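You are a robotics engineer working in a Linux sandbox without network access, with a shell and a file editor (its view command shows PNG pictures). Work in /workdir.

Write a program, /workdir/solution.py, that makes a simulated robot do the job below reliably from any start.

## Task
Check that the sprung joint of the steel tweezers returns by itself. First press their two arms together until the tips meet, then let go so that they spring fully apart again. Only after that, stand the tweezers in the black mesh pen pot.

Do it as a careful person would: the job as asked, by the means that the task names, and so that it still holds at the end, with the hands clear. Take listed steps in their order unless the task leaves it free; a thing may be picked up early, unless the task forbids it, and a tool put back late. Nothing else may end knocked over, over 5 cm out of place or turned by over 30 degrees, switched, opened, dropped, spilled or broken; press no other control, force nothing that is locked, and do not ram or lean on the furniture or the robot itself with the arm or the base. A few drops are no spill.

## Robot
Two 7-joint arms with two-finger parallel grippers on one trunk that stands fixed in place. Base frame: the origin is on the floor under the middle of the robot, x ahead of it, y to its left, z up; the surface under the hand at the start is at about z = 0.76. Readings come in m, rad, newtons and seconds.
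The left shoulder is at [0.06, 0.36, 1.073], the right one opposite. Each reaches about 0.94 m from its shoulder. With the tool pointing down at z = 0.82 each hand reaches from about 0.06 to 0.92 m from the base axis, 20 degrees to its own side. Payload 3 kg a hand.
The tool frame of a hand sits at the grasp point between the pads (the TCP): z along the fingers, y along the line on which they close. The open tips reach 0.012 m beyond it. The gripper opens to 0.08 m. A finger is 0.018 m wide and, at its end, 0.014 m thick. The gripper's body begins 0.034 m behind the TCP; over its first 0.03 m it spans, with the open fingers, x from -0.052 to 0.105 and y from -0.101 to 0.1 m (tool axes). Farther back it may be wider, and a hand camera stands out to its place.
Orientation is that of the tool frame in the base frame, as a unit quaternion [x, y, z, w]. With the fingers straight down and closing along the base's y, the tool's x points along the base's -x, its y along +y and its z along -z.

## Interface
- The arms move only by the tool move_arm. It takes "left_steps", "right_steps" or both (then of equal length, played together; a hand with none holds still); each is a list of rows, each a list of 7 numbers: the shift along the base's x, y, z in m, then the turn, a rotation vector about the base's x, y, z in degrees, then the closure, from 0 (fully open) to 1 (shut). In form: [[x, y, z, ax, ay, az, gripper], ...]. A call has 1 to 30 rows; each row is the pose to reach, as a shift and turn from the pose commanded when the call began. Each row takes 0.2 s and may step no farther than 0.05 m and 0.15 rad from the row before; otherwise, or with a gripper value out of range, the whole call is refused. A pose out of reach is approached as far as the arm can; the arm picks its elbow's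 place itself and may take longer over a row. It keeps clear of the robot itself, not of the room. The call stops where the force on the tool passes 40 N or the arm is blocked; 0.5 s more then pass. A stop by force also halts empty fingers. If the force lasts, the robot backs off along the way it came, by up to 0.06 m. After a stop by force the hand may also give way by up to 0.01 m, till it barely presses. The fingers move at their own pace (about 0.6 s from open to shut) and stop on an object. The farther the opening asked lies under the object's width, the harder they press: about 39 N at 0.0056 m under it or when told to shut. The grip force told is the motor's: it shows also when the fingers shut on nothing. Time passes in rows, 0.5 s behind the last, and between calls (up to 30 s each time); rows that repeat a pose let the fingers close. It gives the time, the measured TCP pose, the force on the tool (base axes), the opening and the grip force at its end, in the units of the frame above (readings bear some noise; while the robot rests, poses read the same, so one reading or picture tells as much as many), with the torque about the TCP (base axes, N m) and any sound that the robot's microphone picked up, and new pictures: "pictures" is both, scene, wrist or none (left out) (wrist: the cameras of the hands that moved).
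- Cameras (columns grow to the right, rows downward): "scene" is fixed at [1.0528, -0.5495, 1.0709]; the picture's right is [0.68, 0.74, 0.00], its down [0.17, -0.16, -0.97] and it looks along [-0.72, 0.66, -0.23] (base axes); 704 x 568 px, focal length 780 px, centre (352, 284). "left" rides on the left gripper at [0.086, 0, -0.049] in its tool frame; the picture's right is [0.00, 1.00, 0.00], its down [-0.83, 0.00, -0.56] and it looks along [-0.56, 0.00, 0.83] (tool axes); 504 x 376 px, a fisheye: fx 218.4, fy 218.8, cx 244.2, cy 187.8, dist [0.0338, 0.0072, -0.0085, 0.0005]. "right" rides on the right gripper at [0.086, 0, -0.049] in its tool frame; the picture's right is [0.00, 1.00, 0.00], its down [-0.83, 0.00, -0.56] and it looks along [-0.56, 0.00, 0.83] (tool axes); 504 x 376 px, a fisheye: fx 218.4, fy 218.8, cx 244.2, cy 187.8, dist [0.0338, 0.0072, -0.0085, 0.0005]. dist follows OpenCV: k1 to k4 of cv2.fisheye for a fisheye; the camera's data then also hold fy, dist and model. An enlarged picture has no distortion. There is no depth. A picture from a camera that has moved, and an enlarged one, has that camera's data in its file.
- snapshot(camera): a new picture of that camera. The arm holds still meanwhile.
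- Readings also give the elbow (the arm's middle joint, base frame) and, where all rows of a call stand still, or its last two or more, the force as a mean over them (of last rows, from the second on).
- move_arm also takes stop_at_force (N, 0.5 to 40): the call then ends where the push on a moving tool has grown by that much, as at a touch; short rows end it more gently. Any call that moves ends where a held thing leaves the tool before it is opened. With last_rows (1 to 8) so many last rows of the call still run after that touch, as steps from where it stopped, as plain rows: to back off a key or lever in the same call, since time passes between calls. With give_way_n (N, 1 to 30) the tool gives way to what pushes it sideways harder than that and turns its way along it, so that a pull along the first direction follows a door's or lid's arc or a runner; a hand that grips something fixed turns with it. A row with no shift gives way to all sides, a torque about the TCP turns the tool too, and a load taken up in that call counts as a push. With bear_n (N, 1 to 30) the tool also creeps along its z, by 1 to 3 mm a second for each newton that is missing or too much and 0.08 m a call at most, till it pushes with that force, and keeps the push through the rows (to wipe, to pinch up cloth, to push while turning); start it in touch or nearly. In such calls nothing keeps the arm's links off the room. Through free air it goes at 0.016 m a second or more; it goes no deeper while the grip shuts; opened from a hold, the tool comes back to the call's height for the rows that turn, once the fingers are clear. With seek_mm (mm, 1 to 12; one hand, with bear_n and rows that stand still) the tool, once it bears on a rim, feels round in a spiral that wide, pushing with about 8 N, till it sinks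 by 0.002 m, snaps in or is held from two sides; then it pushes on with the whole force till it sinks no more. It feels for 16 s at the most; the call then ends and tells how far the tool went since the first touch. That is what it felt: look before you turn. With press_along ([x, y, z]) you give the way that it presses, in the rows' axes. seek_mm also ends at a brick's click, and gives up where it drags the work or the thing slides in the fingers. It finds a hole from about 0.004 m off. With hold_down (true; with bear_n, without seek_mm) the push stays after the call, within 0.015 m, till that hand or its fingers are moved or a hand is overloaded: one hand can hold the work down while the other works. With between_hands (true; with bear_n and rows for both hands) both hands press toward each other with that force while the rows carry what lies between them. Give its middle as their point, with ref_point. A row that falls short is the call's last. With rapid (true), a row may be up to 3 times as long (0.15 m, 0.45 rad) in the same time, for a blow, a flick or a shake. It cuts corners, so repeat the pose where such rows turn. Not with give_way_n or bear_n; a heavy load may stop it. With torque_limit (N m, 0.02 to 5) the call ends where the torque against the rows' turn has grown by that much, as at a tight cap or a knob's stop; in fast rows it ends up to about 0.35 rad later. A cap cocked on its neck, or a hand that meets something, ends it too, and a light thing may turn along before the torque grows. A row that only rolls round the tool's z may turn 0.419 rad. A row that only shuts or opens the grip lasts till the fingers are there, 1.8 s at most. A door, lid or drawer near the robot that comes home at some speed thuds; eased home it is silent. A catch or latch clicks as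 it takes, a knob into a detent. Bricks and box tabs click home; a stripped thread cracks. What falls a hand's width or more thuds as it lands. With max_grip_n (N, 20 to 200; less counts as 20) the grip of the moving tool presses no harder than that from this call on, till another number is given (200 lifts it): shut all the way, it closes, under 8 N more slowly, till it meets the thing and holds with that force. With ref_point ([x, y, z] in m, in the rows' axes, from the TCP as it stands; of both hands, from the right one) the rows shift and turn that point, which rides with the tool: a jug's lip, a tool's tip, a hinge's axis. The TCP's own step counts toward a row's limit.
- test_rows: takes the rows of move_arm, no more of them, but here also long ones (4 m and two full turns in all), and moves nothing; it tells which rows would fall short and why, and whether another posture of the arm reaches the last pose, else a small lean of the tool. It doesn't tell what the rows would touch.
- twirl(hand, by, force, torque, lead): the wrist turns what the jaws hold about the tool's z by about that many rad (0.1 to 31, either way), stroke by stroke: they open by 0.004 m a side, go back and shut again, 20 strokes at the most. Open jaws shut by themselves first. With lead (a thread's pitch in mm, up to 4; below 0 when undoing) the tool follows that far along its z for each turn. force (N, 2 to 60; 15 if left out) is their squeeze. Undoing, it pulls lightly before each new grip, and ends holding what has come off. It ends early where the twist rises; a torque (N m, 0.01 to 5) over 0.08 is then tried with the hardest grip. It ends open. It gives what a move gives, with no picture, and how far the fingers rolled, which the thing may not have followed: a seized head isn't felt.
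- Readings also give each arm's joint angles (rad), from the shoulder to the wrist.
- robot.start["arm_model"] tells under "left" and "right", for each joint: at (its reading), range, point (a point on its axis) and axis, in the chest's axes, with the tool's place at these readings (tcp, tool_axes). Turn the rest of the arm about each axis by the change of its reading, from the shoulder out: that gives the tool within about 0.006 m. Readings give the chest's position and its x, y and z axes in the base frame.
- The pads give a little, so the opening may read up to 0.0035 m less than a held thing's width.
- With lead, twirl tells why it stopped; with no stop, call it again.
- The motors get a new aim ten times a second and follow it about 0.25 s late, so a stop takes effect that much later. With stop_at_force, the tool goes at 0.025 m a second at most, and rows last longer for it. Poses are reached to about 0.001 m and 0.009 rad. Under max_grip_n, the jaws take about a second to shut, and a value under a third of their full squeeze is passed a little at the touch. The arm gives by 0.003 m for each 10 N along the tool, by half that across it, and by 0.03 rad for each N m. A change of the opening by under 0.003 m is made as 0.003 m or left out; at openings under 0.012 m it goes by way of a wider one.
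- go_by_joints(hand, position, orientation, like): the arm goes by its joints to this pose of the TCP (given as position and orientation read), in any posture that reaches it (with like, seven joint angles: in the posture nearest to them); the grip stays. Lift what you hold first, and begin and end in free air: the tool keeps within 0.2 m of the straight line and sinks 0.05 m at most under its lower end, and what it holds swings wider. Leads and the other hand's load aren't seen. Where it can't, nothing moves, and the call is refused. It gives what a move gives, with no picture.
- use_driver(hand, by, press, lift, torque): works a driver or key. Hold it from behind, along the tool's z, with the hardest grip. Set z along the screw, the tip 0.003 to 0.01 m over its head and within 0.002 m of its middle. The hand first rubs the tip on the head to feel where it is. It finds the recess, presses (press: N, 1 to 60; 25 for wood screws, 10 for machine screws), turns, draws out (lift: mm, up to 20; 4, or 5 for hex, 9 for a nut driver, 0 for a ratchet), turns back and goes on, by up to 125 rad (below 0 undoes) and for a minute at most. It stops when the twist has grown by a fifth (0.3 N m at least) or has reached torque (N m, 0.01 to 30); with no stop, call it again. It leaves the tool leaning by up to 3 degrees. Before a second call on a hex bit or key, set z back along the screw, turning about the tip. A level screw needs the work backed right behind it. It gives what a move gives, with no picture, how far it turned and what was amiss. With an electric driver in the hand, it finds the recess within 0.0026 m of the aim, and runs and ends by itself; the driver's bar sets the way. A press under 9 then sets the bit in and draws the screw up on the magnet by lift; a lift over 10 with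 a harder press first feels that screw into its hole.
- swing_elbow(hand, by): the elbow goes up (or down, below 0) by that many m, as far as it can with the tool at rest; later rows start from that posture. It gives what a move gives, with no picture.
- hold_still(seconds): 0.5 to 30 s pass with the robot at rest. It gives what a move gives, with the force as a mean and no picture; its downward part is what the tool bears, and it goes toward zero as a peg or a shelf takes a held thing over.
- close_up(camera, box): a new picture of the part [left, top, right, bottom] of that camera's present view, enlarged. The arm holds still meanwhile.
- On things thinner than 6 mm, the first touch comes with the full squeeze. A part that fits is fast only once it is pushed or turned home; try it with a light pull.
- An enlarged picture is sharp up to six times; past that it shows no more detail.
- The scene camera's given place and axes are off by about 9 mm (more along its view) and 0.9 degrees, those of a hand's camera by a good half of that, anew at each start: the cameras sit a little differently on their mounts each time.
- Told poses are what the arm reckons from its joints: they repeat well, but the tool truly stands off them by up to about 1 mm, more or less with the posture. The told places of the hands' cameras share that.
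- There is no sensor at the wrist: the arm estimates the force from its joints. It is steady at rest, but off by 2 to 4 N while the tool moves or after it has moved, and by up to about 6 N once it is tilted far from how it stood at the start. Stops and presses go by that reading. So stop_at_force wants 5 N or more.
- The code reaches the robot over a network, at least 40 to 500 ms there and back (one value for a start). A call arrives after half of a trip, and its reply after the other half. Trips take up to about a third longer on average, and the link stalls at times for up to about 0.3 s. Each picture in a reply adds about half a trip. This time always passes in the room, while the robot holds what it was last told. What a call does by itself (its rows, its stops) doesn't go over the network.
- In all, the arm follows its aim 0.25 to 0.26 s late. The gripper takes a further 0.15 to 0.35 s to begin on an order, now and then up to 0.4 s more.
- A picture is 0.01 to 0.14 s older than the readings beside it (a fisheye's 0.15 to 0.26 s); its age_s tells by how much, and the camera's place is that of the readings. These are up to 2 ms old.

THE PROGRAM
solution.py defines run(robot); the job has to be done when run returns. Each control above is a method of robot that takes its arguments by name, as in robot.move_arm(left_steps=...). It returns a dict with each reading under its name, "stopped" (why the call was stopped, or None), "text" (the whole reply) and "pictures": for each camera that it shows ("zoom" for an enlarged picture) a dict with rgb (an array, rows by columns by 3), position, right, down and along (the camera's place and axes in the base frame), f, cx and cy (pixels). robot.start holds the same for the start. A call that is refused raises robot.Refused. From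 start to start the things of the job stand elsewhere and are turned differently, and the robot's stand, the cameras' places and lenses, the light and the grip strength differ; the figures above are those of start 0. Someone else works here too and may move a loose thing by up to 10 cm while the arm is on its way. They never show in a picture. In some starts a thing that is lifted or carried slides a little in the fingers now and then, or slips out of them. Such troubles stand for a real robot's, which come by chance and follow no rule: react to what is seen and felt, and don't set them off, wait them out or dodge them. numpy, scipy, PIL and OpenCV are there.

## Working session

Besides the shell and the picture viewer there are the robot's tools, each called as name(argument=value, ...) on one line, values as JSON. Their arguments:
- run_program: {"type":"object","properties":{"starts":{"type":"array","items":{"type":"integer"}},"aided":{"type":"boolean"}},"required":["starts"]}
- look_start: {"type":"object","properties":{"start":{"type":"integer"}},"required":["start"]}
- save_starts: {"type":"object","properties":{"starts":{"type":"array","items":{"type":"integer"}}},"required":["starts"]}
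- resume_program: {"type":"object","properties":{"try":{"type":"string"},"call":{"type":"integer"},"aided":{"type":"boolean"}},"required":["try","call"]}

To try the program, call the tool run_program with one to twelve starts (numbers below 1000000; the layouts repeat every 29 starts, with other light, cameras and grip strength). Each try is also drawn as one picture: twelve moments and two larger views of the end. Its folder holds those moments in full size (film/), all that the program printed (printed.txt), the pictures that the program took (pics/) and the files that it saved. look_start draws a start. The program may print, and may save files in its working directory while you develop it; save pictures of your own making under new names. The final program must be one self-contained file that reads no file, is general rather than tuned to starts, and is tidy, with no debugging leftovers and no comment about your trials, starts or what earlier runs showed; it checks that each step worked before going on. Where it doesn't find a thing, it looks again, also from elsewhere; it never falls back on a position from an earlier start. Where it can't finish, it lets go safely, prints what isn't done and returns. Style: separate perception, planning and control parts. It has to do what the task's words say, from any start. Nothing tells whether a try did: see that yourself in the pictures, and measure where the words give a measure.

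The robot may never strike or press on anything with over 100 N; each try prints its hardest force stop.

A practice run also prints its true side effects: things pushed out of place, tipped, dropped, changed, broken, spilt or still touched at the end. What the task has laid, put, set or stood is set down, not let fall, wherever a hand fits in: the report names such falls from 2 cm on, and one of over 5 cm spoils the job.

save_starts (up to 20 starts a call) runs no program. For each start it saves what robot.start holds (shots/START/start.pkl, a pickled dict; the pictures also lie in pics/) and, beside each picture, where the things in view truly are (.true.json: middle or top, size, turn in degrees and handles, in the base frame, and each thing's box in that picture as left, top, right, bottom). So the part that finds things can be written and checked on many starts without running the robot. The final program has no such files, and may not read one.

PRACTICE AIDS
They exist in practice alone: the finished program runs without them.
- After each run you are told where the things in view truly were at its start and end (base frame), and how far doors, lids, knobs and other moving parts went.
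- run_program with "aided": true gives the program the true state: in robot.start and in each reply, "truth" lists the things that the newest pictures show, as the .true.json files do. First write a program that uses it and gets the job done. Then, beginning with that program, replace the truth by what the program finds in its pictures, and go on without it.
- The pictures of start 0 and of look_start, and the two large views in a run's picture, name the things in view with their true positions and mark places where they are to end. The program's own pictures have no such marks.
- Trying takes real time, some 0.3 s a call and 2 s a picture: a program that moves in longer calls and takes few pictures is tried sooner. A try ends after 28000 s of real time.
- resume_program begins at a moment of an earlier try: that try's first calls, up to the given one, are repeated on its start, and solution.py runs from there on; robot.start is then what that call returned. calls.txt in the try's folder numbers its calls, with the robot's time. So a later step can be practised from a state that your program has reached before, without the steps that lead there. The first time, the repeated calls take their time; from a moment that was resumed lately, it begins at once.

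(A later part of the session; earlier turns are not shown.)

View /workdir/v/last_slide.png

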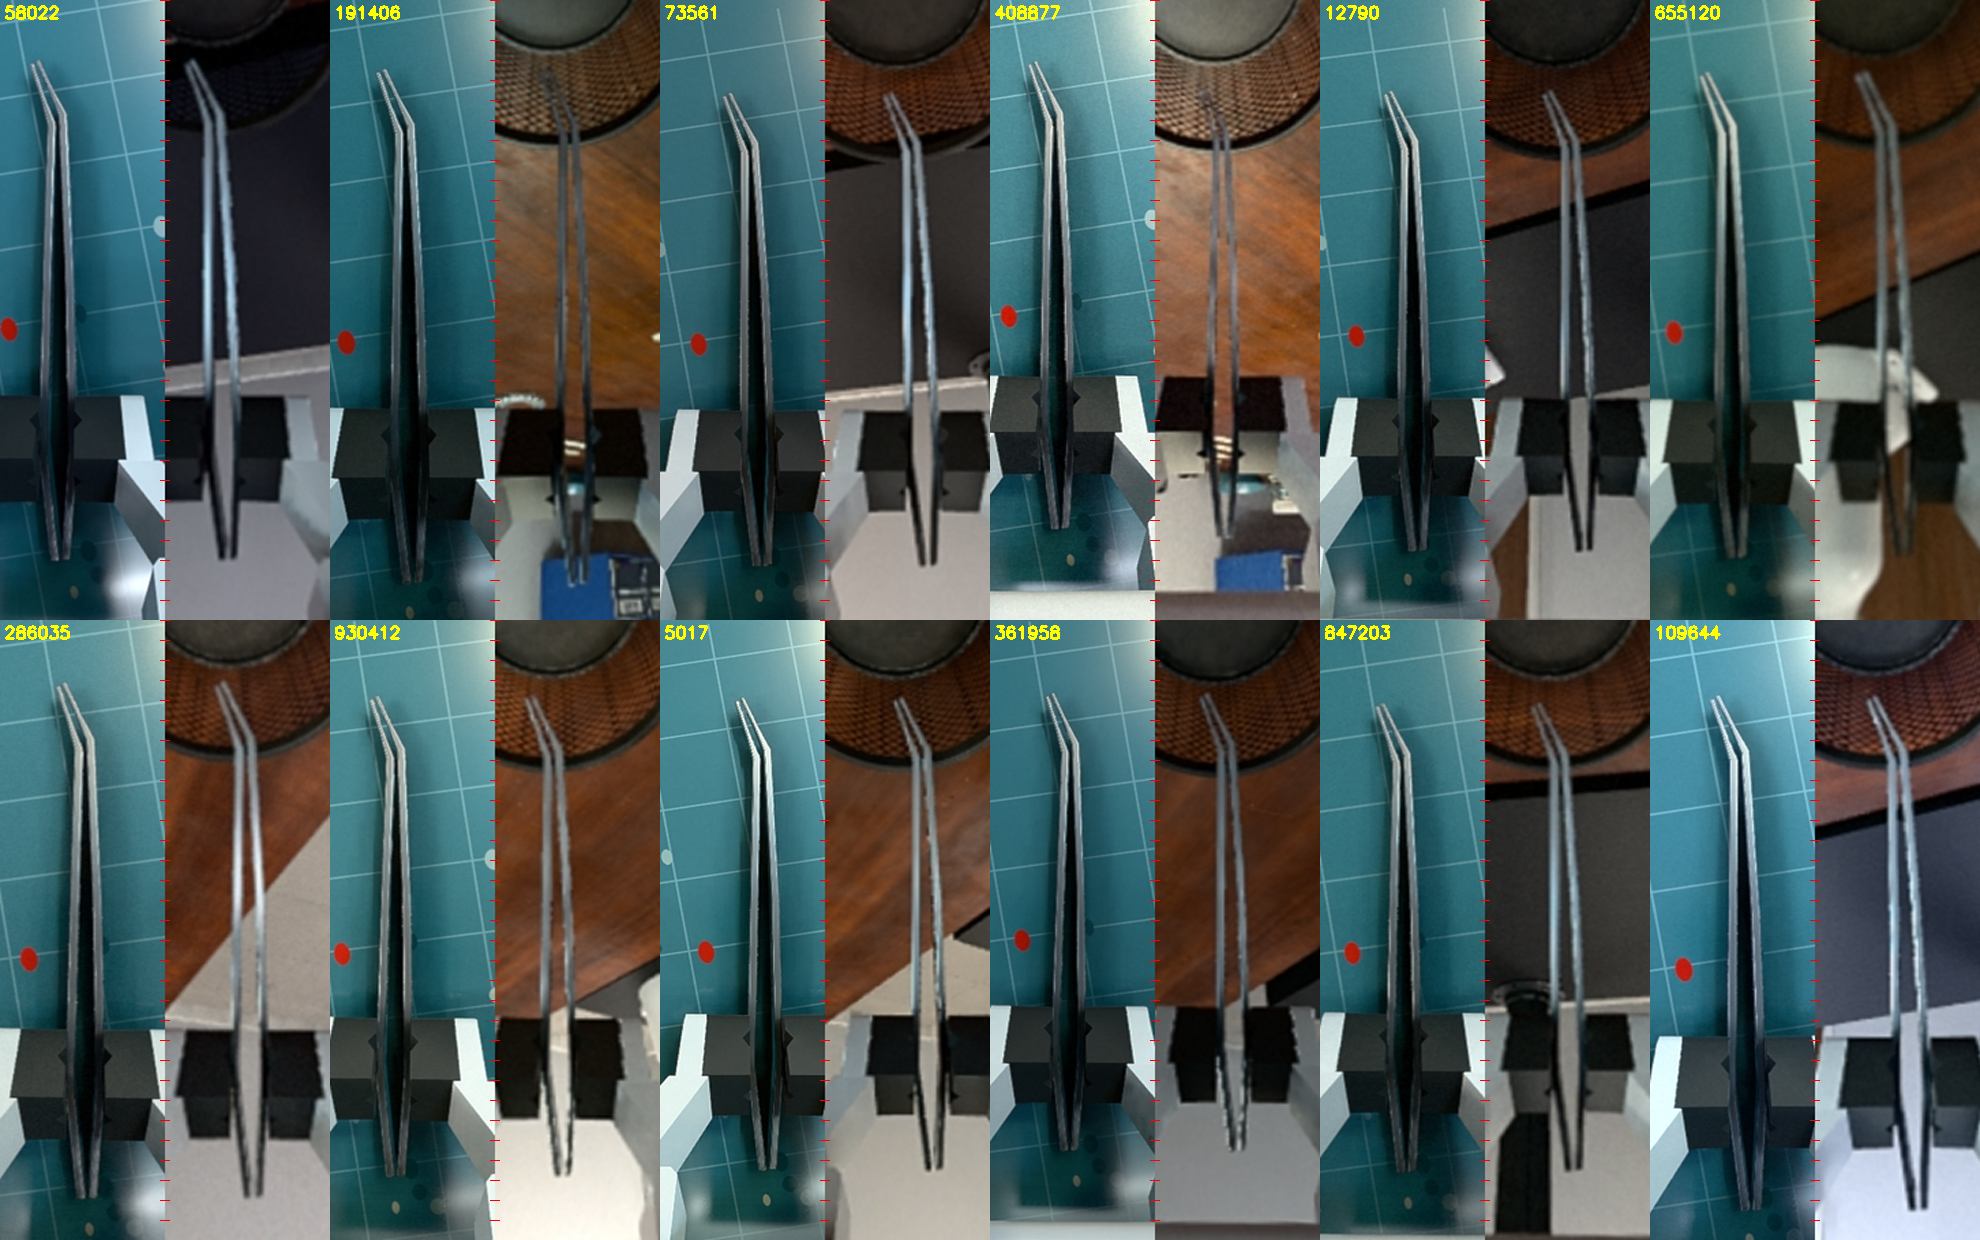

